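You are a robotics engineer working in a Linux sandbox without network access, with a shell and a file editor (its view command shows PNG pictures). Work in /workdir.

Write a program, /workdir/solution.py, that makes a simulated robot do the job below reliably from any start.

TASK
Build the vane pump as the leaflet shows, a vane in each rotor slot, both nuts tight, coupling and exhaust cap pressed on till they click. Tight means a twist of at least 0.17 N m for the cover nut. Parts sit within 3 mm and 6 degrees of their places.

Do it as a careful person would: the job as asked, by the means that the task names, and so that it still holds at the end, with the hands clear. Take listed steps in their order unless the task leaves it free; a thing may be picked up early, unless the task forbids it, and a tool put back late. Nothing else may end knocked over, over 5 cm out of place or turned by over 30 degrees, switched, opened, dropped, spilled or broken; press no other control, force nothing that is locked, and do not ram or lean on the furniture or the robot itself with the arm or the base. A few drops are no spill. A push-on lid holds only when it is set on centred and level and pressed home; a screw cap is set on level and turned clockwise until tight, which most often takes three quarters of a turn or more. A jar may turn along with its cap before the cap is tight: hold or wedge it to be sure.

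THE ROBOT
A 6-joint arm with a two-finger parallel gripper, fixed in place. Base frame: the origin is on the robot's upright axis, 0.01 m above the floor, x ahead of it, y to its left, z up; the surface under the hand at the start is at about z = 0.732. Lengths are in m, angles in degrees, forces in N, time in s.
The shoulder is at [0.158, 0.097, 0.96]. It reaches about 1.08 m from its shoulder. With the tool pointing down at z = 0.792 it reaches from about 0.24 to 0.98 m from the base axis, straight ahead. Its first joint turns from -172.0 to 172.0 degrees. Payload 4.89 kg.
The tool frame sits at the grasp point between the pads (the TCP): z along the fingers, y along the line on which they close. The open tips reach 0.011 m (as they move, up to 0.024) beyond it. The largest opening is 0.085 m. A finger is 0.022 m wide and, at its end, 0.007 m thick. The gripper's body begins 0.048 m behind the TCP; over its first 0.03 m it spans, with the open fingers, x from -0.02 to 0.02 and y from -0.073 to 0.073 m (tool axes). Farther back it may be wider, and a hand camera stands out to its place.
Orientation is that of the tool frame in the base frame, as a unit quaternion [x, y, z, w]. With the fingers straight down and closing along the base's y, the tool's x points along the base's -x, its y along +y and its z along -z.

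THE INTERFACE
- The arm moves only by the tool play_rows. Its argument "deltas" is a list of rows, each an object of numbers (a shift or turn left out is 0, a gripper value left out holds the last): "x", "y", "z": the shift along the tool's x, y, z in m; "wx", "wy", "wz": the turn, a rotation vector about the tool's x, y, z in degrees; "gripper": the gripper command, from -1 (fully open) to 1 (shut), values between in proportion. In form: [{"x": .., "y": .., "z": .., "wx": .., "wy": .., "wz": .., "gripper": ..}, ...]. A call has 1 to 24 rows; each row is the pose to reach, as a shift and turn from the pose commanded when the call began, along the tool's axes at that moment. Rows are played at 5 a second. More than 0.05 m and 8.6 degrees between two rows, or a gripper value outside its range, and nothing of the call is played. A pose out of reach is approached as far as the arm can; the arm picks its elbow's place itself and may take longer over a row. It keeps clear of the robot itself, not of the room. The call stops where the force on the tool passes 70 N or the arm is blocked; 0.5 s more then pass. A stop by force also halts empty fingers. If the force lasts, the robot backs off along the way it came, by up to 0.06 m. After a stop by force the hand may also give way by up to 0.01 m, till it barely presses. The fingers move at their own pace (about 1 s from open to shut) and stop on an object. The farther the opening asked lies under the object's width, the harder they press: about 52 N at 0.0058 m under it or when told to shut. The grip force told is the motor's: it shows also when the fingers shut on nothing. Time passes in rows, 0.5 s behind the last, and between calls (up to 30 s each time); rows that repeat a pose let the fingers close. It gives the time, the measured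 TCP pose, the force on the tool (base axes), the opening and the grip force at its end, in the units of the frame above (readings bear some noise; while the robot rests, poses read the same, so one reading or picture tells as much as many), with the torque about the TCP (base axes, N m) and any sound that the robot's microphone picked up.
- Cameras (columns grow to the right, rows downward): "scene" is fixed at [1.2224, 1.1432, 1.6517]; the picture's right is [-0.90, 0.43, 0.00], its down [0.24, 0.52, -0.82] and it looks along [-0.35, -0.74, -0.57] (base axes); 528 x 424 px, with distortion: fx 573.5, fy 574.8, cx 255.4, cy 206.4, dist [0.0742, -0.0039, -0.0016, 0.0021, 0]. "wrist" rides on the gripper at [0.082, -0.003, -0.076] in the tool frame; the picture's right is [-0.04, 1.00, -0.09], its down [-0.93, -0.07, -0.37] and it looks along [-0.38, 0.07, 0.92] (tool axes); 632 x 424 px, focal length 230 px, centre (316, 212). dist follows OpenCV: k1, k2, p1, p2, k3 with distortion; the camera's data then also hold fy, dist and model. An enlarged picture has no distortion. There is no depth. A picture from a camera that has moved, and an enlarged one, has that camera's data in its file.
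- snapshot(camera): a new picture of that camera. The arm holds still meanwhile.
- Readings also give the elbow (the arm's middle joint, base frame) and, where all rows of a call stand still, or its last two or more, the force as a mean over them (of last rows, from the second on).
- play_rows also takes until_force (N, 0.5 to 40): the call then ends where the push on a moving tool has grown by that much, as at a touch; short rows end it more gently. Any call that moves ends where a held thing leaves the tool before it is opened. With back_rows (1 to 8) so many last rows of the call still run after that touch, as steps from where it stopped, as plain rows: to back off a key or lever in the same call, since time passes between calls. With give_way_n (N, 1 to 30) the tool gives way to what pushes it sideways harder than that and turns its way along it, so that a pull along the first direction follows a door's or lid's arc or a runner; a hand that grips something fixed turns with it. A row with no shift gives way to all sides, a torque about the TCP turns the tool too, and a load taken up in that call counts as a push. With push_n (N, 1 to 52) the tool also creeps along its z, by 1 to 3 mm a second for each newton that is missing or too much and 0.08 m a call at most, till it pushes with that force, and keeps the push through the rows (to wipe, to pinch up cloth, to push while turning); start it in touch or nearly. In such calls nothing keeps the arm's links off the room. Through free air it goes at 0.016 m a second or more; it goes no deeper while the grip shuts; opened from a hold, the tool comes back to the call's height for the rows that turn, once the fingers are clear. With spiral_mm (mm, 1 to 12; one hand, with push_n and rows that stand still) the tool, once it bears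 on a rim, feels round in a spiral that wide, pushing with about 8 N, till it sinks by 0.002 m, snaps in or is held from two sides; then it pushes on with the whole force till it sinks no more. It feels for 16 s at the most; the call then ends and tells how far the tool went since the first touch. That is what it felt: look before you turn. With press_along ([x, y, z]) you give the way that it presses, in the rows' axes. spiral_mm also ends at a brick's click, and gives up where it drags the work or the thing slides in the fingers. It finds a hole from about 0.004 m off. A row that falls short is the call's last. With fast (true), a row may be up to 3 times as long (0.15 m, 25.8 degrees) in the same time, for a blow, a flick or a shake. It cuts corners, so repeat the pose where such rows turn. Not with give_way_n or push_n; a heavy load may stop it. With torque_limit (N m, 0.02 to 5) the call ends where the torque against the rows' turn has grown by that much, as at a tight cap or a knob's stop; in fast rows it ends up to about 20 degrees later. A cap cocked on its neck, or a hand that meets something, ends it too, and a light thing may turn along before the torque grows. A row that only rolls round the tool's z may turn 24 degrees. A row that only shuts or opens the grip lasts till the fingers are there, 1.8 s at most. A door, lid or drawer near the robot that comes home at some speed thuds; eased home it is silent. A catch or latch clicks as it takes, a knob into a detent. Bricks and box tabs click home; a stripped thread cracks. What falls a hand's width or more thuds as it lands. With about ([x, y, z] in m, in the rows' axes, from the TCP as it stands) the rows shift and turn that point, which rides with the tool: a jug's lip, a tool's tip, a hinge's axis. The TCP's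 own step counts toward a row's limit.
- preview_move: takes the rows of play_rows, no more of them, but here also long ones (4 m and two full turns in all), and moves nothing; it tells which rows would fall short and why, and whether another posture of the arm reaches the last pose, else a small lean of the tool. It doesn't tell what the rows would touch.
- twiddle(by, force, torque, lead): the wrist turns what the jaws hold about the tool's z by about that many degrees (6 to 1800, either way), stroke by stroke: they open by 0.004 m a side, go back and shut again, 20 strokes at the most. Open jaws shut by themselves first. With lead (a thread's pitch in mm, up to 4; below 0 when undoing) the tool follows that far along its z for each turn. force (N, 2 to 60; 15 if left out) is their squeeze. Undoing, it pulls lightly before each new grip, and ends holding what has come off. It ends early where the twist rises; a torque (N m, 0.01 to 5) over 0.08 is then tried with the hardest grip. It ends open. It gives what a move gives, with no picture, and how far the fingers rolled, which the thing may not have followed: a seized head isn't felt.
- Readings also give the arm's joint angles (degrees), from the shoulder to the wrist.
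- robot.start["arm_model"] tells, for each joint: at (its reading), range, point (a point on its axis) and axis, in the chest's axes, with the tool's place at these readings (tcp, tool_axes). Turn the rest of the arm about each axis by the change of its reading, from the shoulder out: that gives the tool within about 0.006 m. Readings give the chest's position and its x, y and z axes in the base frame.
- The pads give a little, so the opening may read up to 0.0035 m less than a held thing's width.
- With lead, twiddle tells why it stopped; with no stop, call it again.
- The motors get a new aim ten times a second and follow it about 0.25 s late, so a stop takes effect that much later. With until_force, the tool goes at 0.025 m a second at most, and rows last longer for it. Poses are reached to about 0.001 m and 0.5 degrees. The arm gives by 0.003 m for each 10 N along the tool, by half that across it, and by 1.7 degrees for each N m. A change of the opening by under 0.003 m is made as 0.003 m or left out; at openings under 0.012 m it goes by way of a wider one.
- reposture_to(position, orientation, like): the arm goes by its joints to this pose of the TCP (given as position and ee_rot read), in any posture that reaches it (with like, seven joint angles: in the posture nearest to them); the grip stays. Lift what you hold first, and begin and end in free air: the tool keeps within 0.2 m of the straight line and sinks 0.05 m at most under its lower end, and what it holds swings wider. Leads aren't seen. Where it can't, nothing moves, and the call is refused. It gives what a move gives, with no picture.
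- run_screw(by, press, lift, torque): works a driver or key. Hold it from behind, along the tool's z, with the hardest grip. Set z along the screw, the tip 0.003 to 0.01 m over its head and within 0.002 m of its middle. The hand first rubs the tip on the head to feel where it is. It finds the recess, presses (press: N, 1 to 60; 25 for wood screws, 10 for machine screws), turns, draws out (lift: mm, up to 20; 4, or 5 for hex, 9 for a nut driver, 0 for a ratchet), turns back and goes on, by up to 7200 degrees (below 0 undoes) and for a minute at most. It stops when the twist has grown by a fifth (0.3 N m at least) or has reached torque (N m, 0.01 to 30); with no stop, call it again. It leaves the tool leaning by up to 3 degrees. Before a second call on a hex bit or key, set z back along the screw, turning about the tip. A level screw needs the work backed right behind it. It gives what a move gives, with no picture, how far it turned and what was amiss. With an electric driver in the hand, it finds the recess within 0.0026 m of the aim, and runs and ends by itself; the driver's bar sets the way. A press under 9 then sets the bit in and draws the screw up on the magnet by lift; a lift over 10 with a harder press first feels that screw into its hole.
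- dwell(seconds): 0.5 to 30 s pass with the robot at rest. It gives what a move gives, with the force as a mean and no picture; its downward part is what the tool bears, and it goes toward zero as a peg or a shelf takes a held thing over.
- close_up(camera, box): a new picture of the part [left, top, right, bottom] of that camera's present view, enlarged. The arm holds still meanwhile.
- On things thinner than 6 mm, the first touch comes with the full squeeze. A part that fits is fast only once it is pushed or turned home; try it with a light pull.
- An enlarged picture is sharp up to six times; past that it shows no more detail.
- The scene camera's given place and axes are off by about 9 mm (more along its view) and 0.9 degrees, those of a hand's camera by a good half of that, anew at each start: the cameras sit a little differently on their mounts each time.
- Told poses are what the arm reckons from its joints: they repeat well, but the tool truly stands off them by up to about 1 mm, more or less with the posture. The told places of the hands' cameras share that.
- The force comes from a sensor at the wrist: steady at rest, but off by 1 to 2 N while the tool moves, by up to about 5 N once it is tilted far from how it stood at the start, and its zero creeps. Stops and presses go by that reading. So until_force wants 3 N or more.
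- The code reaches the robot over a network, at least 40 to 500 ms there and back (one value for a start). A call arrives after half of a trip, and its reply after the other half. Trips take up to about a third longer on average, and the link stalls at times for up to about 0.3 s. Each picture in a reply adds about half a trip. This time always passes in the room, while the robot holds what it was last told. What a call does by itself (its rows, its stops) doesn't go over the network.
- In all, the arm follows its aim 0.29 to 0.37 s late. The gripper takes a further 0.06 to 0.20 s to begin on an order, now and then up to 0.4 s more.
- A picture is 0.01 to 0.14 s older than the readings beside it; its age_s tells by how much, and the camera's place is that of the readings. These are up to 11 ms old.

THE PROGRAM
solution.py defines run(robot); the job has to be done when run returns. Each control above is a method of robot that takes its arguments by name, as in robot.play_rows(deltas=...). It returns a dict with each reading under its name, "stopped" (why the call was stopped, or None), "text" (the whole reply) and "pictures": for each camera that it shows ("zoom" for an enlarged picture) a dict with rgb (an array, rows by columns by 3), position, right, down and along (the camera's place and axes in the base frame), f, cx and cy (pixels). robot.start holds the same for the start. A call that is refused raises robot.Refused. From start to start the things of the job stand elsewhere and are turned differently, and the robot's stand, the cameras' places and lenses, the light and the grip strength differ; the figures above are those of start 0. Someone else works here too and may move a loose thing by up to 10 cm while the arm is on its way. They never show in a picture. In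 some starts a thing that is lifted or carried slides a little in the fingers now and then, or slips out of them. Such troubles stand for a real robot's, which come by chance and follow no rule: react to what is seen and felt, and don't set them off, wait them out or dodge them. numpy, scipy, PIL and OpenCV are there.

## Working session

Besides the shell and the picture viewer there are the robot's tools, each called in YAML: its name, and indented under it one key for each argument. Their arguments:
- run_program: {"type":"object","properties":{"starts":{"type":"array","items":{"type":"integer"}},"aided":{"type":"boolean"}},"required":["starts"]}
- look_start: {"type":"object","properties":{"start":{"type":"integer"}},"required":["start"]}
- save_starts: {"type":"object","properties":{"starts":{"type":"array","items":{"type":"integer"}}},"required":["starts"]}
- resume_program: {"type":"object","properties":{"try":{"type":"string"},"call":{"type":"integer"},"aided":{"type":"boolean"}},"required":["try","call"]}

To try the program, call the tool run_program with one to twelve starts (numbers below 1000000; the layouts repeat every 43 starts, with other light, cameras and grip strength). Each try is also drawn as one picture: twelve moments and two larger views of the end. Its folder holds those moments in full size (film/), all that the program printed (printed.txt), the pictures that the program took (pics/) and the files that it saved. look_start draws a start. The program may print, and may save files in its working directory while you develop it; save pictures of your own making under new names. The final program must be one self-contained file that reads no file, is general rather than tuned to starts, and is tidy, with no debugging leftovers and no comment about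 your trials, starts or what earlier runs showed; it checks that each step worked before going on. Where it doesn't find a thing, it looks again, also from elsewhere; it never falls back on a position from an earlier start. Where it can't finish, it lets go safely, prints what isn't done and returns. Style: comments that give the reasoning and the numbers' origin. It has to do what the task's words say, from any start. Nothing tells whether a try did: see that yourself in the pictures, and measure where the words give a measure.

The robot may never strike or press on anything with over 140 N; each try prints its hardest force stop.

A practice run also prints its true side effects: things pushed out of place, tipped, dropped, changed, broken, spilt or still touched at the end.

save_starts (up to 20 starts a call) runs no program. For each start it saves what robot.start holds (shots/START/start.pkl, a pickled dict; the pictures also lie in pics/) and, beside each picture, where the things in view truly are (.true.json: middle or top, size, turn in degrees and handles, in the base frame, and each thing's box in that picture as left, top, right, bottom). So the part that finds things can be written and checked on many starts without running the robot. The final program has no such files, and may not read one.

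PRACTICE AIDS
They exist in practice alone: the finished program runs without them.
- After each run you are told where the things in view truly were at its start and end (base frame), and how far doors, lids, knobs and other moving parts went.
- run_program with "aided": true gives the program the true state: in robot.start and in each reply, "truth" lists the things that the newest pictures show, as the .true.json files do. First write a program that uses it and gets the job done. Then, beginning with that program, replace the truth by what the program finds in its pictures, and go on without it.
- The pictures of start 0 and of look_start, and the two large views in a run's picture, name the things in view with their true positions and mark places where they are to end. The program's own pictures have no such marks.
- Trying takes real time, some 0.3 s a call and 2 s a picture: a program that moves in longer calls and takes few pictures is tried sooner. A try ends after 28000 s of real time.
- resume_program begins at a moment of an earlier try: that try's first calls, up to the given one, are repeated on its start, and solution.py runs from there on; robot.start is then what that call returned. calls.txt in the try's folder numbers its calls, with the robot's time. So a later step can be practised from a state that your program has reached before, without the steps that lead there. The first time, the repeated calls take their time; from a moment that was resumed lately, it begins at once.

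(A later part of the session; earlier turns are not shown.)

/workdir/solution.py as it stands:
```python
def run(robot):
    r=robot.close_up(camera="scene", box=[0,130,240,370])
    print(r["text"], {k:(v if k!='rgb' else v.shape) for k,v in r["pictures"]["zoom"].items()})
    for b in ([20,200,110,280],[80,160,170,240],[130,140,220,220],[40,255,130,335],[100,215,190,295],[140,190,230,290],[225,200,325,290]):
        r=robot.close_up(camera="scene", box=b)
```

View /workdir/tmp/m.png

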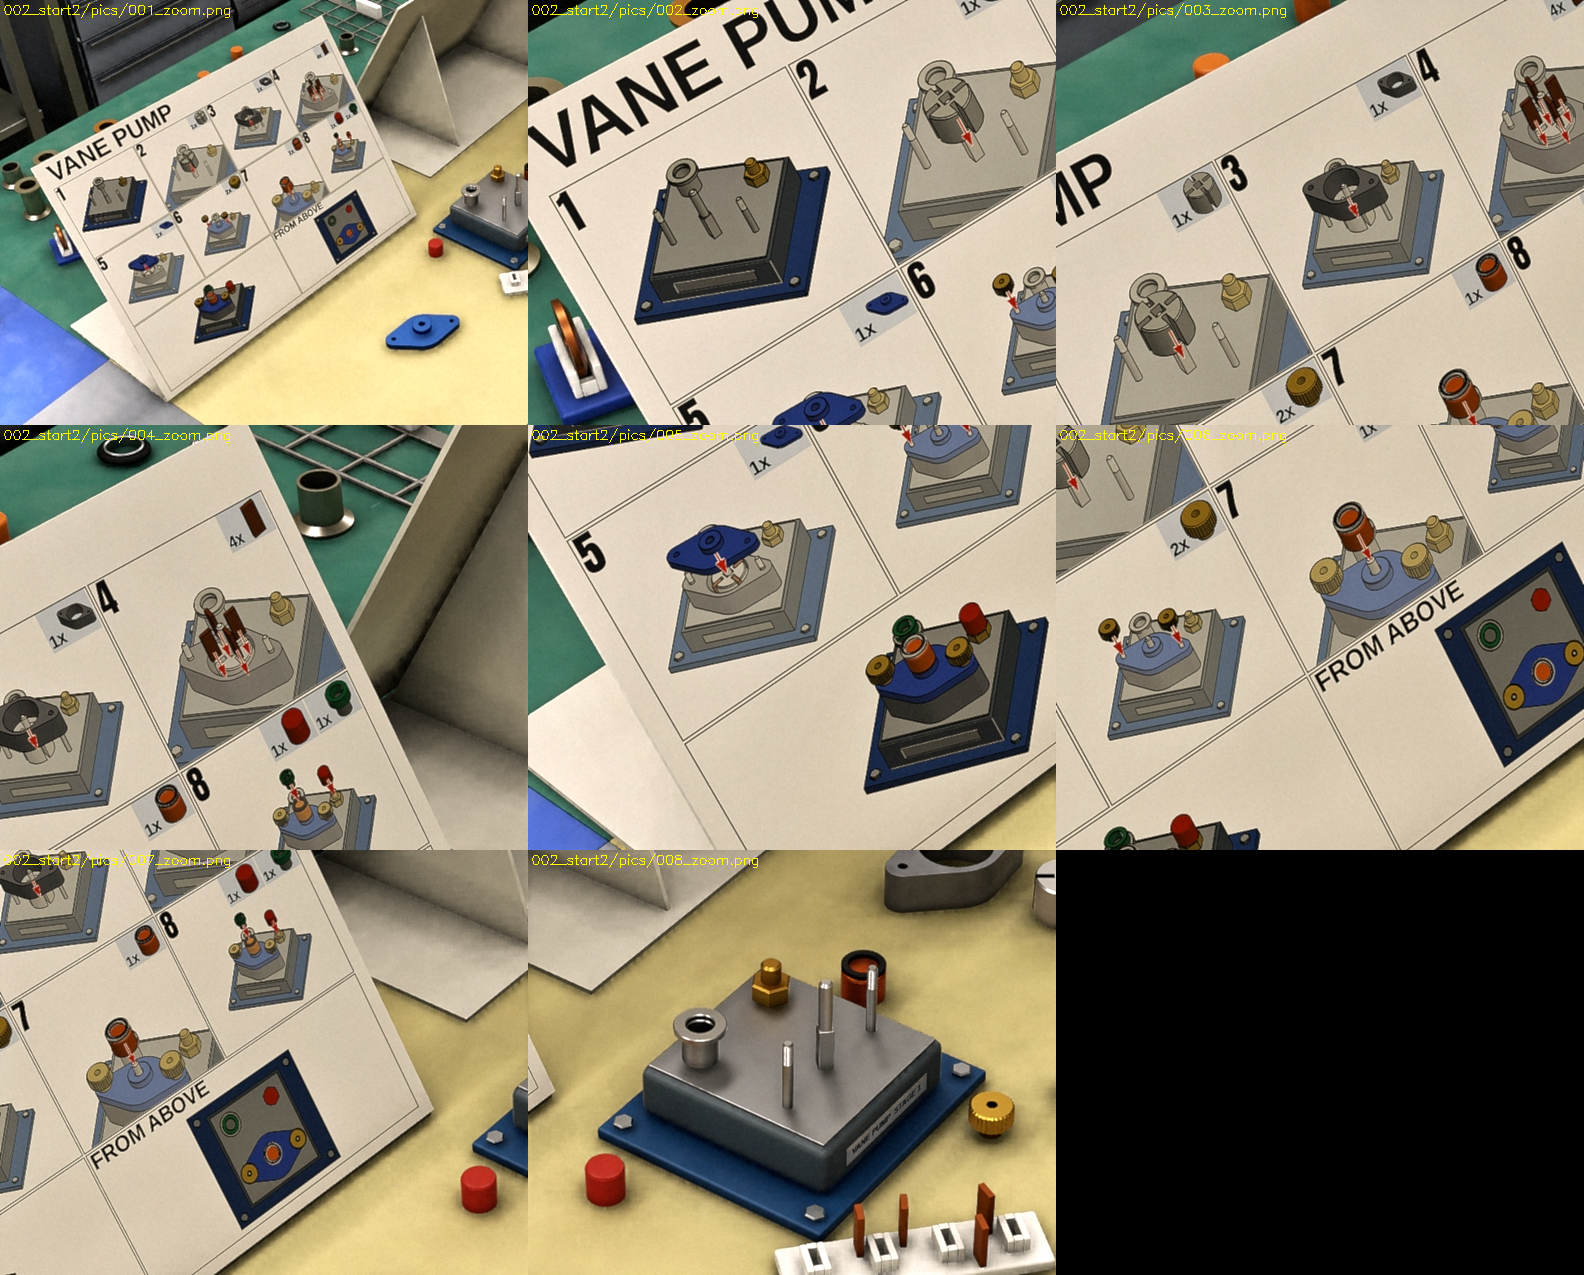

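View /workdir/runs/002_start2/film.png

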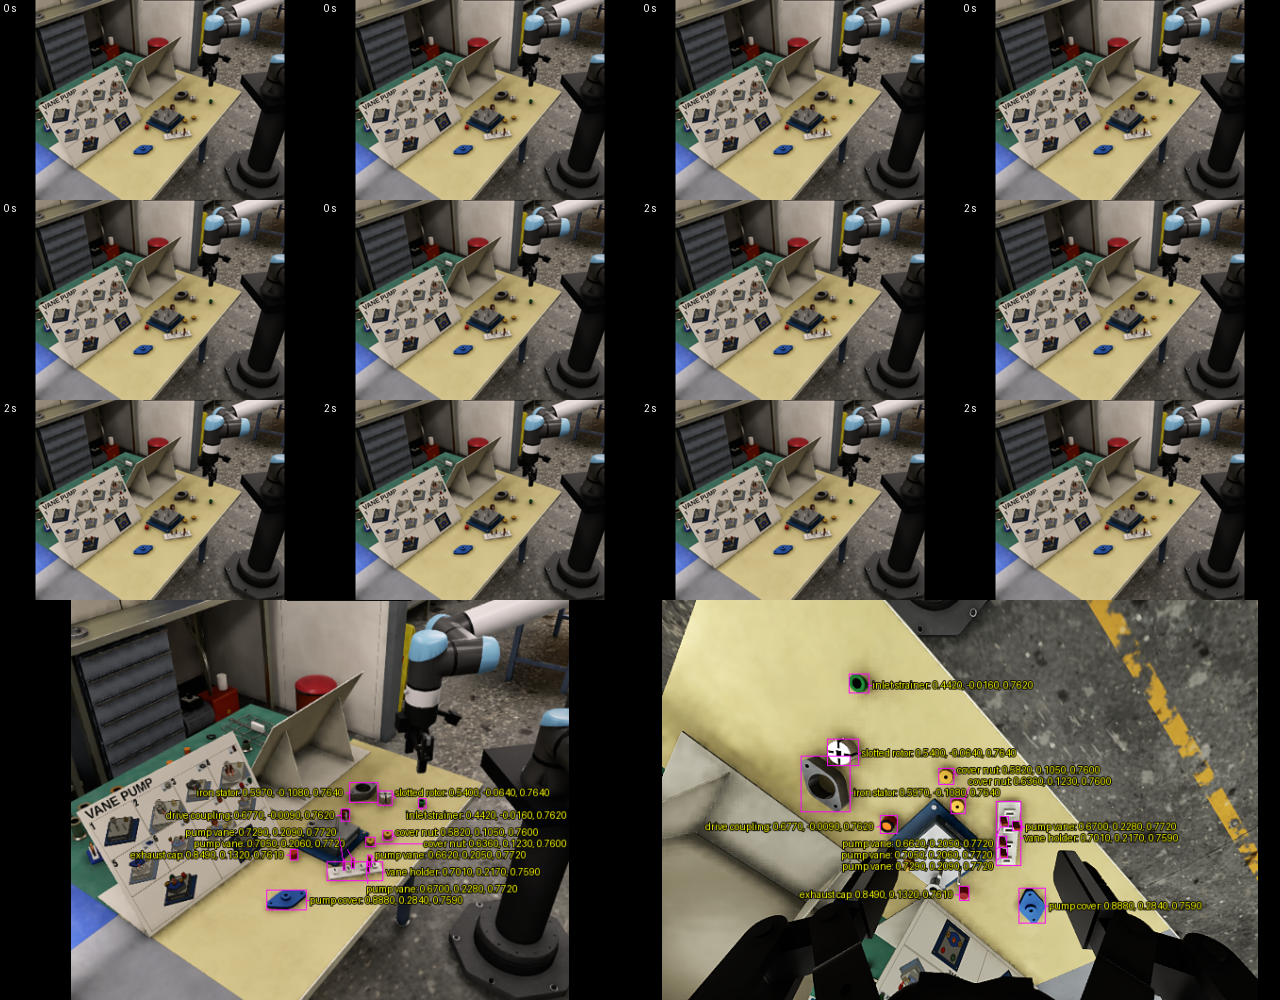

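```bash
cd /workdir; cat > tmp/stats.py <<'E'
import json,pickle,numpy as np,collections
S=collections.defaultdict(list)
for s in range(40):
    st=pickle.load(open(f'shots/{s}/start.pkl','rb'))
    th={}
    for c in ('scene','wrist'):
        for t in json.load(open(f'shots/{s}/pics/000_{c}.true.json'))['things']:
            th[(t['name'],tuple(t['centre']))]=t
    w=st['pictures']['wrist'];sc=st['pictures']['scene']
    from scipy.spatial.transform import Rotation as R
    Rt=R.from_quat(st['ee_rot']).as_matrix()
    z=[t['foot_top_z'][0] for t in th.values() if t['name']=='iron stator']
    print(s,st['position'],st['ee_rot'],st['joint angles'],st['chest position'],'z',z,'cam',np.round(Rt.T@(w['position']-st['position']),3),np.round(Rt.T@w['along'],2),w['f'],w.get('dist'),len(th))
    for t in th.values(): S[t['name']].append((s,t))
for n,l in S.items():
    sz=np.array([t['size'] for s,t in l]); c=np.array([t['centre'] for s,t in l])
    print(n,len(l),'size',sz.min(0),sz.max(0),'tilt',set(t['tilt'] for s,t in l),'r',np.hypot(c[:,0],c[:,1]).min().round(3),np.hypot(c[:,0],c[:,1]).max().round(3),c.min(0),c.max(0),set(k for s,t in l for k in t))
E
python3 tmp/stats.py
```

```text
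0 [0.5081, -0.261, 1.0373] [0.001, 1.0, -0.002, 0.0] [-45.1, 3.1, 0.0, 102.4, 105.6, 90.2, -45.1] [0.0001, -0.0001, 0.9601] z [0.732] cam [ 0.083 -0.003 -0.076] [-0.37  0.07  0.92] 229.9 None 14
1 [0.3025, 0.344, 1.029] [0.0, 1.0, 0.0, 0.0] [36.3, -10.6, 0.0, 116.4, 105.8, 90.0, 36.2] [0.0002, 0.0, 0.9599] z [0.743] cam [ 0.082 -0.003 -0.079] [-0.42  0.06  0.91] 215.0 None 12
2 [0.5456, 0.1517, 1.033] [0.0, 1.0, 0.0, 0.0] [2.1, 1.9, 0.0, 104.3, 106.2, 90.0, 2.1] [-0.0001, -0.0, 0.9601] z [0.751] cam [ 0.083 -0.007 -0.081] [-0.42 -0.06  0.91] 234.4 None 13
3 [0.5519, 0.0994, 1.0293] [-0.001, 1.0, 0.0, 0.001] [-4.1, 1.1, 0.0, 105.8, 107.0, 90.0, -4.2] [-0.0001, -0.0001, 0.96] z [0.737] cam [ 0.084 -0.004 -0.077] [-0.4   0.    0.92] 223.4 None 13
4 [0.531, 0.265, 1.0724] [0.0, 1.0, 0.0, 0.0] [15.0, 5.1, 0.0, 95.1, 100.2, 90.0, 15.0] [-0.0002, 0.0, 0.9601] z [0.735] cam [ 0.084 -0.003 -0.079] [-0.5   0.05  0.87] 260.4 None 12
5 [0.3885, 0.4124, 1.018] [0.0, 1.0, 0.0, 0.0] [36.8, 5.1, 0.0, 103.2, 108.3, 90.0, 36.8] [-0.0001, 0.0, 0.9599] z [0.739] cam [ 0.083 -0.004 -0.076] [-0.4  -0.04  0.91] 238.4 None 12
6 [0.5096, 0.2705, 1.0699] [0.0, 1.0, 0.0, 0.0] [16.2, 3.0, 0.0, 97.7, 100.7, 90.0, 16.3] [0.0, -0.0, 0.9599] z [0.749] cam [ 0.08   0.005 -0.081] [-0.39  0.05  0.92] 219.6 None 12
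7 [0.5596, -0.0336, 1.0616] [0.0, 1.0, 0.0, 0.0] [-19.4, -0.1, 0.0, 102.1, 102.0, 90.0, -19.3] [-0.0001, 0.0001, 0.96] z [0.749] cam [ 0.077  0.004 -0.078] [-0.38 -0.05  0.92] 223.0 None 14
8 [0.5473, 0.3321, 1.0465] [0.0, 1.0, 0.0, 0.0] [21.1, 12.5, 0.0, 90.3, 102.7, 90.0, 21.1] [-0.0, -0.0001, 0.96] z [0.732] cam [ 0.085 -0.001 -0.08 ] [-0.5  -0.02  0.87] 235.4 None 12
9 [0.4893, -0.2723, 1.0865] [0.0, 1.0, 0.0, 0.0] [-47.7, 0.3, 0.0, 98.0, 98.3, 90.0, -47.7] [0.0, 0.0001, 0.96] z [0.735] cam [ 0.085  0.001 -0.075] [-0.41 -0.03  0.91] 237.6 None 12
10 [0.5485, 0.3052, 1.1035] [0.0, 1.0, 0.001, 0.001] [18.5, 9.3, 0.0, 85.6, 95.1, 89.9, 18.5] [0.0001, 0.0002, 0.9601] z [0.734] cam [ 0.085 -0.001 -0.078] [-0.39 -0.01  0.92] 247.7 None 12
11 [0.5183, -0.3039, 1.1376] [0.0, 1.0, 0.0, 0.0] [-47.6, 5.6, 0.0, 84.9, 90.5, 90.0, -47.7] [-0.0001, -0.0001, 0.9598] z [0.75] cam [ 0.081 -0.006 -0.075] [-0.49 -0.03  0.87] 241.7 None 12
12 [0.6017, 0.2034, 1.101] [0.0, 1.0, 0.0, 0.0] [7.2, 9.8, 0.0, 85.5, 95.3, 90.0, 7.2] [-0.0001, -0.0, 0.96] z [0.733] cam [ 0.078  0.003 -0.081] [-0.39 -0.04  0.92] 216.3 None 13
13 [0.502, 0.1056, 1.0973] [-0.001, 1.0, 0.0, 0.0] [-3.7, -7.5, 0.0, 103.7, 96.2, 90.0, -3.8] [0.0, 0.0001, 0.9603] z [0.738] cam [ 0.077 -0.004 -0.076] [-0.46 -0.02  0.89] 259.2 None 13
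14 [0.521, -0.3043, 1.0191] [0.0, 1.0, 0.0, 0.0] [-47.5, 8.5, 0.0, 99.3, 107.7, 90.0, -47.4] [0.0, -0.0, 0.96] z [0.732] cam [ 0.079  0.002 -0.08 ] [-0.43  0.01  0.9 ] 260.1 None 14
15 [0.4742, 0.3915, 1.1207] [0.001, 1.0, 0.0, 0.001] [29.8, 8.4, 0.0, 84.2, 92.7, 90.1, 29.9] [0.0001, -0.0002, 0.9602] z [0.735] cam [ 0.085  0.003 -0.079] [-0.39 -0.04  0.92] 242.1 None 12
16 [0.589, -0.2597, 1.0731] [0.003, 1.0, -0.002, -0.001] [-39.2, 11.8, 0.0, 87.2, 99.0, 90.3, -38.9] [0.0001, -0.0001, 0.9601] z [0.734] cam [ 0.079  0.005 -0.077] [-0.42  0.06  0.91] 219.9 None 14
17 [0.4084, -0.2976, 1.0656] [-0.001, 1.0, 0.0, 0.0] [-57.5, -6.3, 0.0, 107.3, 101.0, 90.0, -57.5] [0.0, -0.0002, 0.96] z [0.74] cam [ 0.087  0.    -0.08 ] [-0.36 -0.07  0.93] 239.7 None 13
18 [0.3756, 0.2333, 1.0614] [0.0, 1.0, 0.0, 0.001] [16.5, -16.1, 0.0, 115.7, 99.7, 90.0, 16.5] [-0.0001, -0.0, 0.96] z [0.745] cam [ 0.083  0.005 -0.075] [-0.46  0.01  0.89] 222.6 None 12
19 [0.5516, 0.0983, 1.0817] [0.0, 1.0, 0.001, 0.0] [-4.3, -0.6, 0.0, 99.6, 99.0, 89.9, -4.3] [-0.0, -0.0001, 0.9601] z [0.747] cam [ 0.082  0.001 -0.076] [-0.4  -0.02  0.92] 223.0 None 13
20 [0.4625, 0.2587, 1.0878] [0.0, 1.0, -0.001, 0.0] [16.5, -3.9, 0.0, 101.8, 97.9, 90.1, 16.5] [0.0001, -0.0, 0.96] z [0.733] cam [ 0.085 -0.005 -0.08 ] [-0.37  0.01  0.93] 260.5 None 13
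21 [0.4981, -0.3164, 1.1074] [0.0, 1.0, 0.0, 0.0] [-50.2, 4.5, 0.0, 90.5, 95.0, 90.0, -50.2] [-0.0001, -0.0, 0.9601] z [0.746] cam [ 0.081  0.004 -0.074] [-0.49  0.04  0.87] 261.6 None 12
22 [0.5777, -0.2604, 1.065] [0.0, 1.0, -0.001, 0.0] [-40.0, 10.5, 0.0, 89.9, 100.5, 90.1, -40.0] [-0.0001, 0.0, 0.96] z [0.737] cam [ 0.085 -0.006 -0.077] [-0.42 -0.03  0.91] 225.6 None 14
23 [0.5101, -0.3914, 1.0668] [0.001, 1.0, 0.001, 0.0] [-54.0, 12.9, 0.0, 86.7, 99.5, 89.9, -53.9] [0.0, 0.0, 0.9602] z [0.752] cam [ 0.083  0.004 -0.075] [-0.41 -0.06  0.91] 215.8 None 12
24 [0.3923, 0.4295, 1.1335] [0.0, 1.0, 0.0, 0.0] [38.0, 4.7, 0.0, 86.5, 91.1, 90.0, 38.0] [-0.0001, -0.0, 0.9601] z [0.751] cam [ 0.08  -0.003 -0.077] [-0.48  0.07  0.87] 234.7 None 12
25 [0.5263, 0.3063, 1.0583] [0.0, 1.0, 0.0, 0.001] [19.4, 7.8, 0.0, 94.1, 102.0, 90.0, 19.4] [-0.0, -0.0, 0.96] z [0.747] cam [ 0.085 -0.002 -0.08 ] [-0.5   0.04  0.86] 255.6 None 12
26 [0.5496, 0.3067, 1.097] [0.0, 1.0, 0.0, 0.001] [18.7, 9.7, 0.0, 86.1, 95.9, 90.1, 18.7] [0.0001, -0.0, 0.96] z [0.733] cam [ 0.076 -0.001 -0.077] [-0.49 -0.06  0.87] 234.3 None 12
27 [0.5032, 0.0243, 1.1252] [0.002, 1.0, 0.001, 0.001] [-14.5, -9.4, 0.0, 101.2, 91.9, 89.8, -14.3] [0.0001, -0.0, 0.9601] z [0.751] cam [ 0.078 -0.002 -0.081] [-0.47  0.02  0.88] 222.7 None 12
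28 [0.2656, -0.4432, 1.1125] [0.0, 1.0, -0.001, 0.0] [-81.0, -2.9, 0.0, 97.3, 94.5, 90.0, -81.0] [-0.0001, -0.0001, 0.9599] z [0.744] cam [ 0.082 -0.    -0.078] [-0.5  -0.06  0.87] 246.2 None 12
29 [0.538, 0.1562, 1.1043] [0.001, 1.0, 0.0, 0.0] [2.6, -0.7, 0.0, 96.4, 95.6, 90.0, 2.7] [-0.0002, -0.0, 0.96] z [0.739] cam [ 0.082  0.    -0.077] [-0.44  0.05  0.89] 220.8 None 12
30 [0.4826, 0.2677, 1.0824] [-0.001, 1.0, 0.0, 0.001] [16.8, -0.8, 0.0, 99.7, 99.0, 90.1, 16.8] [-0.0001, -0.0, 0.9602] z [0.748] cam [ 0.08   0.005 -0.078] [-0.5   0.02  0.86] 260.2 None 12
31 [0.3648, -0.2399, 1.0893] [0.0, 1.0, 0.001, -0.001] [-58.4, -17.3, 0.0, 112.3, 95.0, 90.0, -58.4] [0.0001, -0.0001, 0.9599] z [0.733] cam [ 0.083  0.    -0.08 ] [-0.49 -0.03  0.87] 251.1 None 12
32 [0.5602, 0.0324, 1.0857] [0.0, 1.0, 0.0, 0.001] [-11.8, -0.7, 0.0, 99.1, 98.5, 90.0, -11.8] [-0.0001, -0.0, 0.96] z [0.746] cam [ 0.076  0.    -0.074] [-0.39  0.04  0.92] 208.8 None 13
33 [0.5155, -0.2651, 1.1048] [0.0, 1.0, 0.0, 0.0] [-44.9, 2.6, 0.0, 92.9, 95.6, 90.0, -44.9] [0.0001, -0.0, 0.9598] z [0.749] cam [ 0.083 -0.001 -0.079] [-0.44  0.04  0.9 ] 232.9 None 13
34 [0.4756, -0.2669, 1.043] [0.002, 1.0, 0.001, 0.001] [-48.5, -0.6, 0.0, 105.3, 104.8, 89.9, -48.4] [0.0001, -0.0001, 0.96] z [0.75] cam [ 0.083 -0.006 -0.075] [-0.37 -0.06  0.93] 221.6 None 12
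35 [0.5587, 0.0408, 1.0451] [0.001, 1.0, 0.0, -0.001] [-10.9, 0.4, 0.0, 104.0, 104.3, 90.0, -10.8] [0.0, 0.0, 0.9601] z [0.752] cam [ 0.078 -0.003 -0.077] [-0.37 -0.07  0.93] 261.4 None 13
36 [0.393, 0.228, 1.0328] [0.0, 1.0, 0.0, 0.001] [15.0, -13.5, 0.0, 118.0, 104.6, 90.0, 15.0] [-0.0, 0.0002, 0.96] z [0.733] cam [ 0.081  0.002 -0.078] [-0.43  0.02  0.9 ] 256.8 None 12
37 [0.5947, 0.0014, 1.132] [-0.001, 1.0, -0.003, -0.001] [-14.2, 3.6, 0.0, 87.9, 91.4, 90.3, -14.3] [0.0001, 0.0001, 0.9601] z [0.748] cam [ 0.081  0.005 -0.076] [-0.51 -0.02  0.86] 209.4 None 12
38 [0.5228, 0.1705, 1.0406] [0.0, 1.0, 0.0, 0.001] [4.5, -0.6, 0.0, 105.7, 105.3, 90.0, 4.4] [-0.0001, 0.0001, 0.9601] z [0.746] cam [ 0.079 -0.002 -0.08 ] [-0.5   0.05  0.87] 248.4 None 12
39 [0.3884, -0.3907, 1.032] [0.0, 1.0, 0.0, 0.001] [-65.2, 2.2, 0.0, 104.2, 106.5, 89.9, -65.2] [0.0, -0.0002, 0.96] z [0.743] cam [ 0.078  0.001 -0.075] [-0.38  0.05  0.92] 249.9 None 8
slotted rotor 40 size [0.037 0.037 0.026] [0.039 0.039 0.028] tilt {0} r 0.419 0.914 [ 0.214 -0.401  0.745] [0.912 0.667 0.766] {'tilt', 'centre', 'size', 'name', 'yaw', 'foot_top_z', 'box'}
iron stator 40 size [0.096 0.054 0.026] [0.104 0.058 0.028] tilt {0} r 0.482 1.124 [ 0.353 -0.613  0.745] [1.119 0.404 0.766] {'tilt', 'centre', 'size', 'name', 'yaw', 'foot_top_z', 'box'}
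pump cover 40 size [0.096 0.054 0.016] [0.104 0.058 0.017] tilt {0} r 0.594 1.112 [ 0.361 -0.268  0.74 ] [1.084 0.948 0.76 ] {'tilt', 'centre', 'size', 'name', 'yaw', 'foot_top_z', 'box'}
pump vane 156 size [0.004 0.011 0.026] [0.004 0.012 0.028] tilt {0} r 0.53 1.026 [ 0.359 -0.279  0.753] [1.019 0.825 0.774] {'tilt', 'centre', 'size', 'name', 'yaw', 'foot_top_z', 'box'}
inlet strainer 40 size [0.022 0.021 0.021] [0.024 0.023 0.023] tilt {0} r 0.442 1.062 [ 0.442 -0.289  0.743] [1.024 0.384 0.763] {'tilt', 'centre', 'size', 'name', 'yaw', 'foot_top_z', 'box'}
cover nut 80 size [0.023 0.023 0.019] [0.025 0.025 0.02 ] tilt {0} r 0.442 1.049 [ 0.214 -0.448  0.742] [1.031 0.596 0.762] {'tilt', 'centre', 'size', 'name', 'yaw', 'foot_top_z', 'box'}
drive coupling 40 size [0.025 0.025 0.022] [0.027 0.027 0.024] tilt {0} r 0.415 1.054 [ 0.289 -0.62   0.743] [1.001 0.716 0.764] {'tilt', 'centre', 'size', 'name', 'yaw', 'foot_top_z', 'box'}
exhaust cap 40 size [0.02  0.02  0.019] [0.022 0.022 0.021] tilt {0} r 0.368 1.026 [ 0.302 -0.587  0.742] [0.963 0.434 0.762] {'tilt', 'centre', 'size', 'name', 'yaw', 'foot_top_z', 'box'}
leaflet 8 size [0.389 0.178 0.246] [0.453 0.208 0.286] tilt {0} r 0.74 0.906 [ 0.656 -0.377  0.856] [0.899 0.343 0.894] {'tilt', 'centre', 'size', 'name', 'yaw', 'foot_top_z', 'box'}
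vane holder 12 size [0.133 0.037 0.016] [0.143 0.04  0.017] tilt {0} r 0.6 0.734 [ 0.592 -0.214  0.74 ] [0.701 0.217 0.759] {'tilt', 'centre', 'size', 'name', 'yaw', 'foot_top_z', 'box'}
```

```bash
cd /workdir; cat > tmp/common.py <<'E'
import json,pickle,numpy as np,cv2
def truth(s):
    th={}
    for c in ('scene','wrist'):
        for t in json.load(open(f'/workdir/shots/{s}/pics/000_{c}.true.json'))['things']:
            th[(t['name'],tuple(t['centre']))]=t
    return list(th.values())
def start(s): return pickle.load(open(f'/workdir/shots/{s}/start.pkl','rb'))
def proj(pic,P):
    P=np.asarray(P,float); sh=P.shape[:-1]
    d=P.reshape(-1,3)-pic['position']
    z=d@pic['along']; x=d@pic['right']/z; y=d@pic['down']/z
    if pic.get('dist') is not None:
        k1,k2,p1,p2,k3=pic['dist']; r2=x*x+y*y; g=1+k1*r2+k2*r2**2+k3*r2**3
        x,y=x*g+2*p1*x*y+p2*(r2+2*x*x),y*g+p1*(r2+2*y*y)+2*p2*x*y
    uv=np.stack([x*pic['f']+pic['cx'],y*pic.get('fy',pic['f'])+pic['cy']],-1)
    uv[z<=0]=-1e4
    return uv.reshape(sh+(2,))
E
cat > tmp/top.py <<'E'
import sys; sys.path.insert(0,'tmp')
from common import *
ims=[]
for s in map(int,sys.argv[1:]):
    st=start(s); th=truth(s); z=[t['foot_top_z'][0] for t in th if t['name']=='iron stator'][0]
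    res=0.004
    X,Y=np.meshgrid(np.arange(1.4,0,-res),np.arange(1.1,-0.8,-res),indexing='ij')
    pic=st['pictures']['scene']
    uv=proj(pic,np.stack([X,Y,X*0+z],-1)).astype(np.float32)
    im=cv2.remap(pic['rgb'][:,:,::-1].copy(),uv[...,0],uv[...,1],cv2.INTER_LINEAR)
    f=lambda p:(int((1.1-p[1])/res),int((1.4-p[0])/res))
    cv2.circle(im,f((0.06,0)),int(0.92/res),(0,0,255),1)
    for t in th: cv2.circle(im,f(t['centre']),6,(255,0,255),1)
    cv2.circle(im,f(st['position']),4,(0,255,0),-1)
    cv2.putText(im,str(s),(5,20),0,0.7,(0,255,255),2)
    ims.append(im)
    print(s,pic.get('model'),[(t['name'],round(float(np.hypot(t['centre'][0]-.06,t['centre'][1])),3)) for t in th if np.hypot(t['centre'][0]-.06,t['centre'][1])>0.88])
while len(ims)%4: ims.append(ims[0]*0)
cv2.imwrite('tmp/m.png',np.vstack([np.hstack(ims[i:i+4]) for i in range(0,len(ims),4)]))
E
python3 tmp/top.py $(seq 20 39); cp tmp/m.png tmp/m2.png;  python3 tmp/top.py $(seq 0 19)
```

```text
20 radial [('pump cover', 0.995), ('pump vane', 0.89), ('pump vane', 0.89), ('pump vane', 0.891)]
21 radial [('pump cover', 0.923)]
22 radial [('pump cover', 1.003), ('cover nut', 0.894)]
23 radial [('iron stator', 1.007), ('pump cover', 1.01), ('inlet strainer', 1.004)]
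24 radial [('pump cover', 1.028)]
25 radial [('pump cover', 1.058)]
26 radial []
27 radial [('pump cover', 1.047), ('inlet strainer', 0.899)]
28 radial [('cover nut', 0.886)]
29 radial []
30 radial [('iron stator', 1.068), ('pump cover', 0.894), ('cover nut', 0.99)]
31 radial [('iron stator', 0.887)]
32 radial [('pump cover', 0.909)]
33 radial [('exhaust cap', 0.972)]
34 radial []
35 radial []
36 radial []
37 radial [('pump cover', 0.916)]
38 radial [('iron stator', 1.061), ('pump cover', 0.923), ('drive coupling', 0.903)]
39 radial [('iron stator', 0.967), ('pump cover', 1.001)]
0 radial [('iron stator', 0.992), ('pump cover', 0.918)]
1 radial []
2 radial []
3 radial [('pump cover', 0.994)]
4 radial [('pump cover', 1.023), ('exhaust cap', 0.903)]
5 radial [('pump cover', 0.98)]
6 radial [('pump cover', 0.895), ('drive coupling', 0.983)]
7 radial [('pump cover', 0.892)]
8 radial [('iron stator', 1.052), ('pump cover', 1.02)]
9 radial [('pump cover', 1.003)]
10 radial [('iron stator', 0.936), ('drive coupling', 1.0)]
11 radial []
12 radial [('pump cover', 1.052), ('cover nut', 0.915)]
13 radial [('pump cover', 0.931)]
14 radial [('pump cover', 1.05), ('exhaust cap', 0.921)]
15 radial [('pump cover', 1.021)]
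16 radial [('iron stator', 0.89), ('pump cover', 0.911)]
17 radial [('iron stator', 0.927)]
18 radial [('pump cover', 0.979), ('pump vane', 0.881), ('pump vane', 0.905), ('pump vane', 0.934), ('pump vane', 0.966)]
19 radial [('iron stator', 0.901), ('pump cover', 0.916)]
```

View /workdir/tmp/m.png

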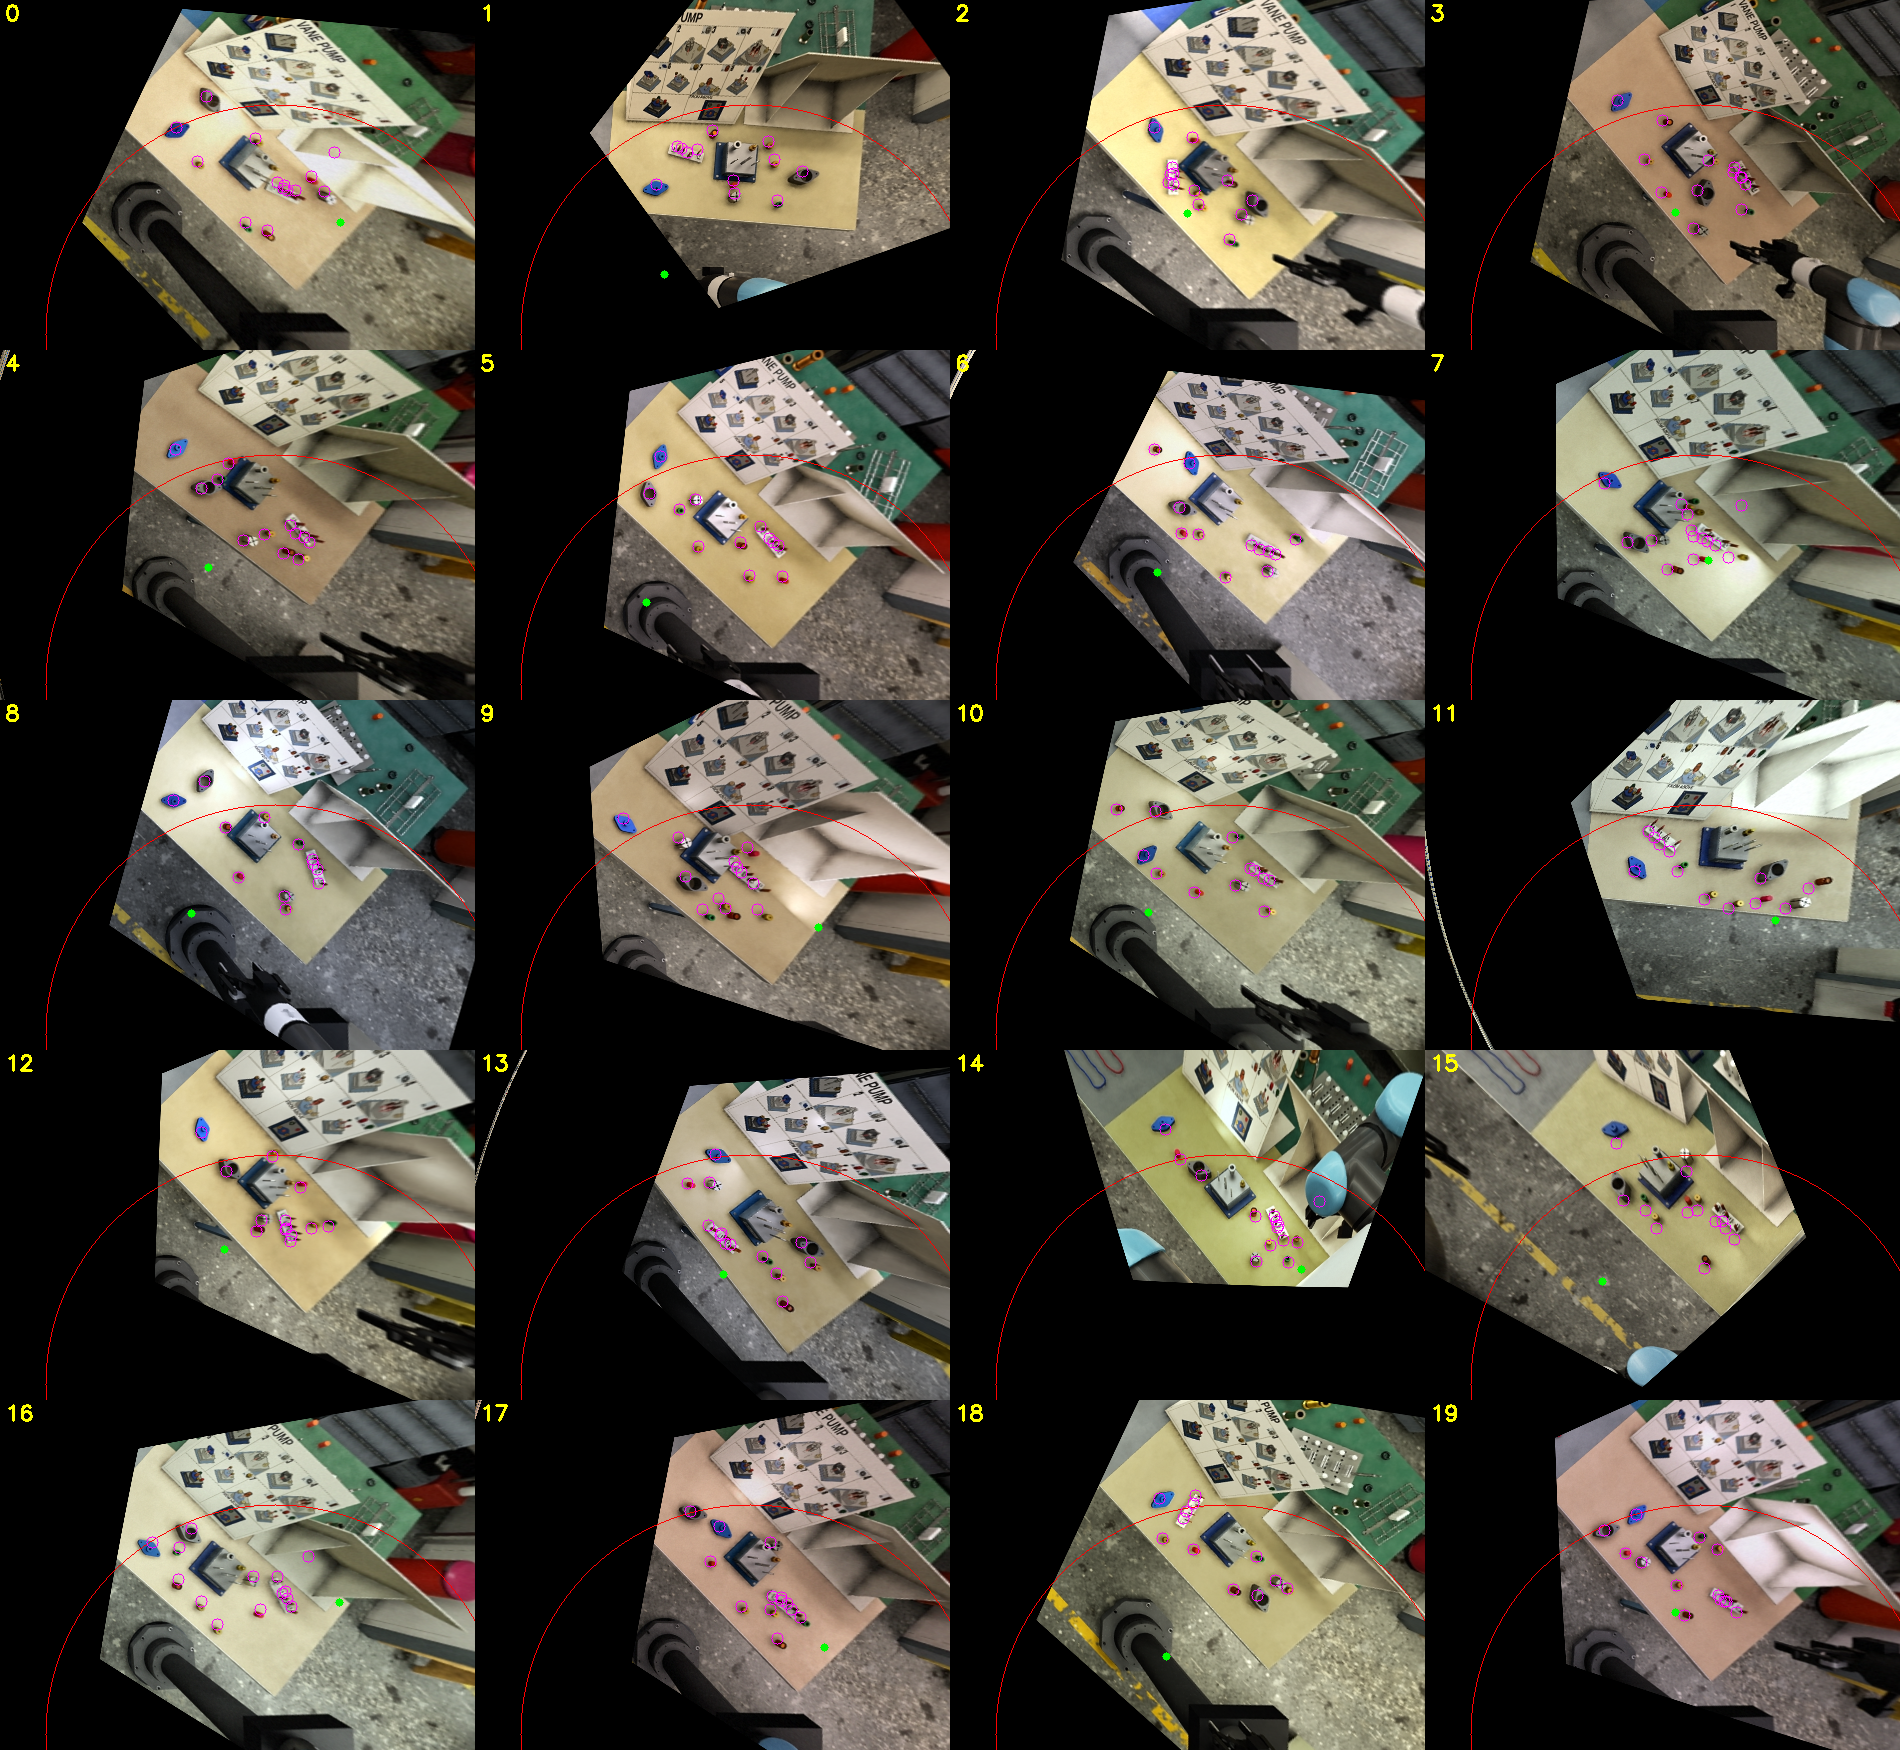

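View /workdir/tmp/m2.png

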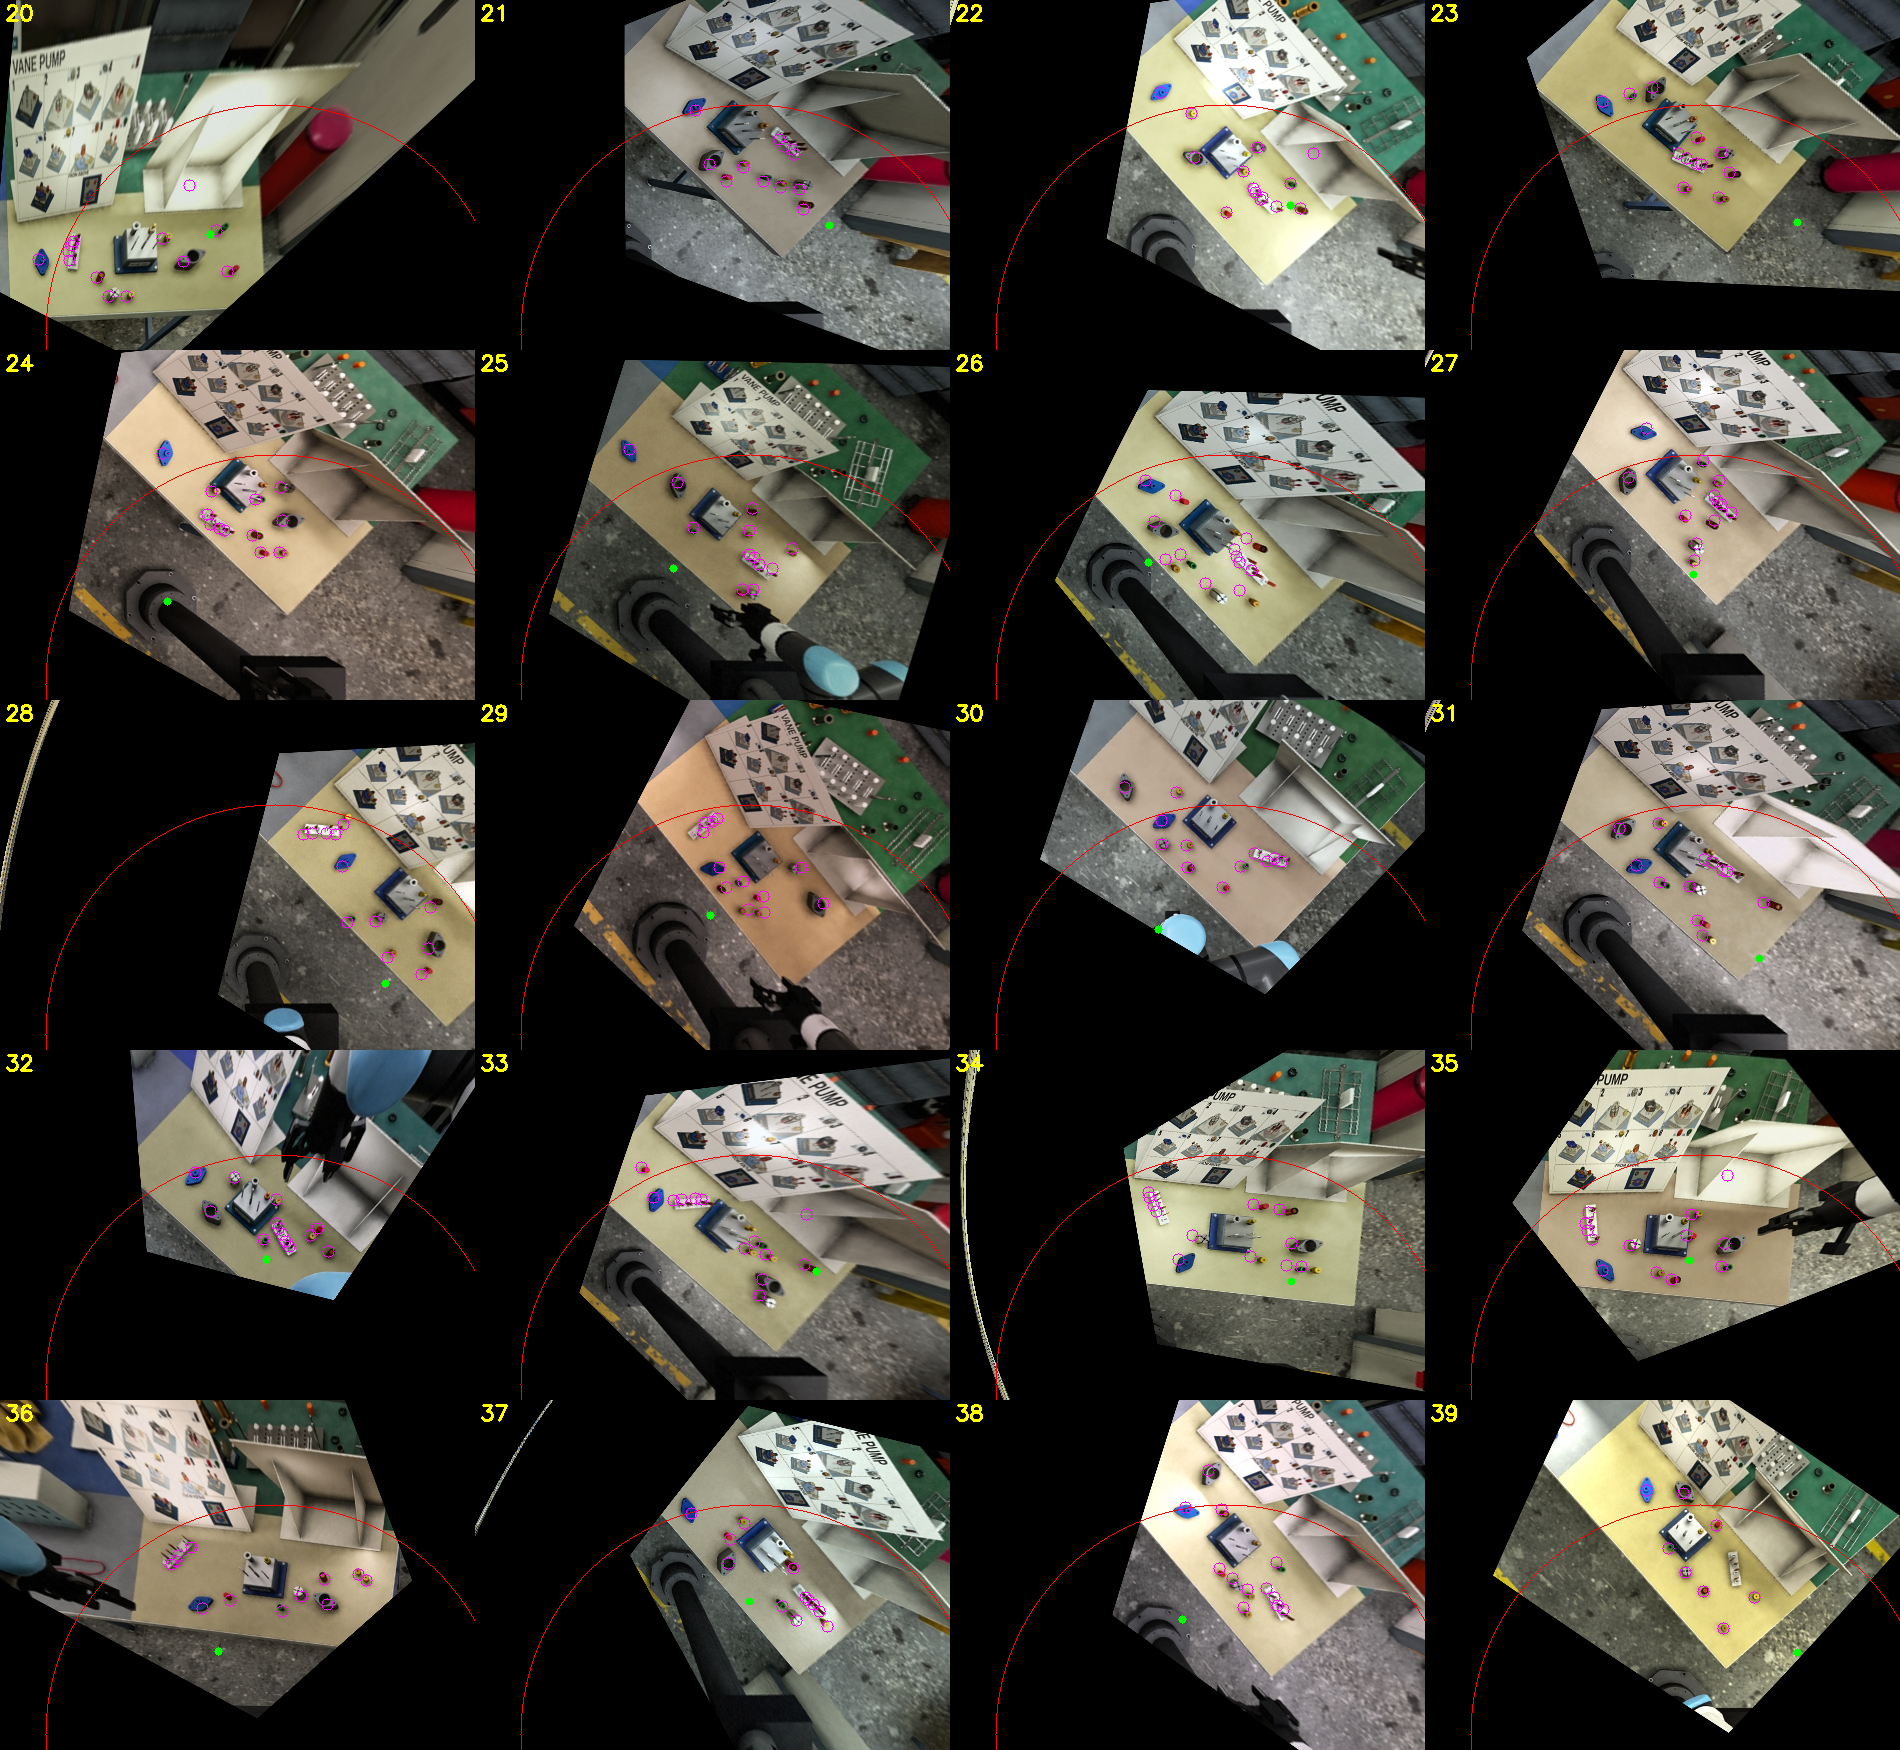

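```bash
cd /workdir; mkdir -p dev; cat > dev/explib.py <<'E'
import numpy as np, pickle, time
from scipy.spatial.transform import Rotation as Rot
def down(yaw,tilt=0):
    # yaw: heading of the tool's +x (camera side)
    c,s=np.cos(np.radians(yaw)),np.sin(np.radians(yaw))
    return np.array([[c,s,0],[s,-c,0],[0,0,-1.]])@Rot.from_euler('y',tilt,degrees=True).as_matrix()
class A:
    def __init__(s,robot):
        s.r=robot; s.upd(robot.start); s.log=[]
        w=robot.start['pictures'].get('wrist') or robot.snapshot(camera='wrist')['pictures']['wrist']
        s.cp=s.R.T@(w['position']-s.p); s.cR=s.R.T@np.stack([w['right'],w['down'],w['along']],1); s.w=w
    def upd(s,r):
        s.last=r
        if 'position' in r:
            s.p=np.array(r['position']); s.R=Rot.from_quat(r['ee_rot']).as_matrix()
        return r
    def go(s,p,R=None,g=None,step=0.04,hold=0,**kw):
        R=s.R if R is None else R
        p=np.array(p,float)
        for it in range(4):
            d=s.R.T@(p-s.p); w=Rot.from_matrix(s.R.T@R).as_rotvec(degrees=True)
            n=int(max(1,np.ceil(np.linalg.norm(d)/step),np.ceil(np.linalg.norm(w)/8)))
            rows=[dict(zip(('x','y','z','wx','wy','wz'),map(float,np.r_[d,w]*min(k,n)/n))) for k in range(1,min(n+hold,24)+1)]
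            if g is not None:
                for q in rows: q['gripper']=g
            r=s.upd(s.r.play_rows(deltas=rows,**kw))
            if r['stopped']: print('STOP',r['stopped']); break
            if n<=24: break
        return r
    def grip(s,w):
        return s.upd(s.r.play_rows(deltas=[{'gripper':float(np.clip(1-2*w/0.085,-1,1))}]))
    def zoom(s,P,rad,tag=''):
        c=s.cR.T@(s.R.T@(np.array(P)-s.p)-s.cp)
        f=s.w['f'];u=c[0]/c[2]*f+316;v=c[1]/c[2]*f+212
        h=min(max(rad/c[2]*f,35),211);w=h*632/424
        u=np.clip(u,w,632-w);v=np.clip(v,h,424-h)
        r=s.r.close_up(camera='wrist',box=[int(u-w),int(v-h),int(u+w),int(v+h)])
        s.log.append(dict(tag=tag,pic=r['pictures']['zoom'],p=s.p,R=s.R,q=s.last['joint angles'],truth=r.get('truth')))
        return r
    def snap(s,tag='',cam='wrist'):
        r=s.r.snapshot(camera=cam)
        s.log.append(dict(tag=tag,pic=r['pictures'][cam],p=s.p,R=s.R,q=s.last['joint angles'],truth=r.get('truth')))
        return r
    def cam_at(s,C,R):
        return s.go(np.array(C)-R@s.cp,R,hold=1)
    def save(s,n='log.pkl'): pickle.dump(s.log,open(n,'wb'))
E
cat dev/explib.py - > solution.py <<'E'
def run(robot):
    a=A(robot)
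    th=robot.start['truth']
    print(th if not isinstance(th,list) else th[0])
    if isinstance(th,dict): th=th['things']
    z=0.751
    B=np.array([0.725,0.08,z+0.04])
    t=time.time()
    r=a.cam_at(B+[-0.05,0.05,0.28],down(135)); print(r['text'],r.keys(),r['pictures'].keys(),time.time()-t)
    r=a.snap(); print(r['text'],r.keys(),r['truth'],time.time()-t)
    r=a.zoom(B,0.11,'base'); print(r['text'],r.keys(),time.time()-t)
    for yaw in (135,45,225):
        d=np.array([np.cos(np.radians(yaw)),np.sin(np.radians(yaw)),0])
        for off in (0,0.1):
            a.cam_at(B+d*off+[0,0,0.18],down(yaw)); a.zoom(B,0.09,'base')
            print(a.last['joint angles'],a.last['contact_force'])
    a.go(a.p+[0,0,0.03])
    for t in th:
        if t['name'] in('leaflet','pump vane'): continue
        c=np.array(t['centre'])
        a.cam_at(np.r_[c[:2],z+0.21],down(135)); a.zoom(c,max(t['size'])*0.55,t['name'])
        a.cam_at(np.r_[c[:2]+np.array([-0.13,0.13]),z+0.21],down(135)); a.zoom(c,max(t['size'])*0.55,t['name'])
    a.save()
E
```

```text
(no output)
```

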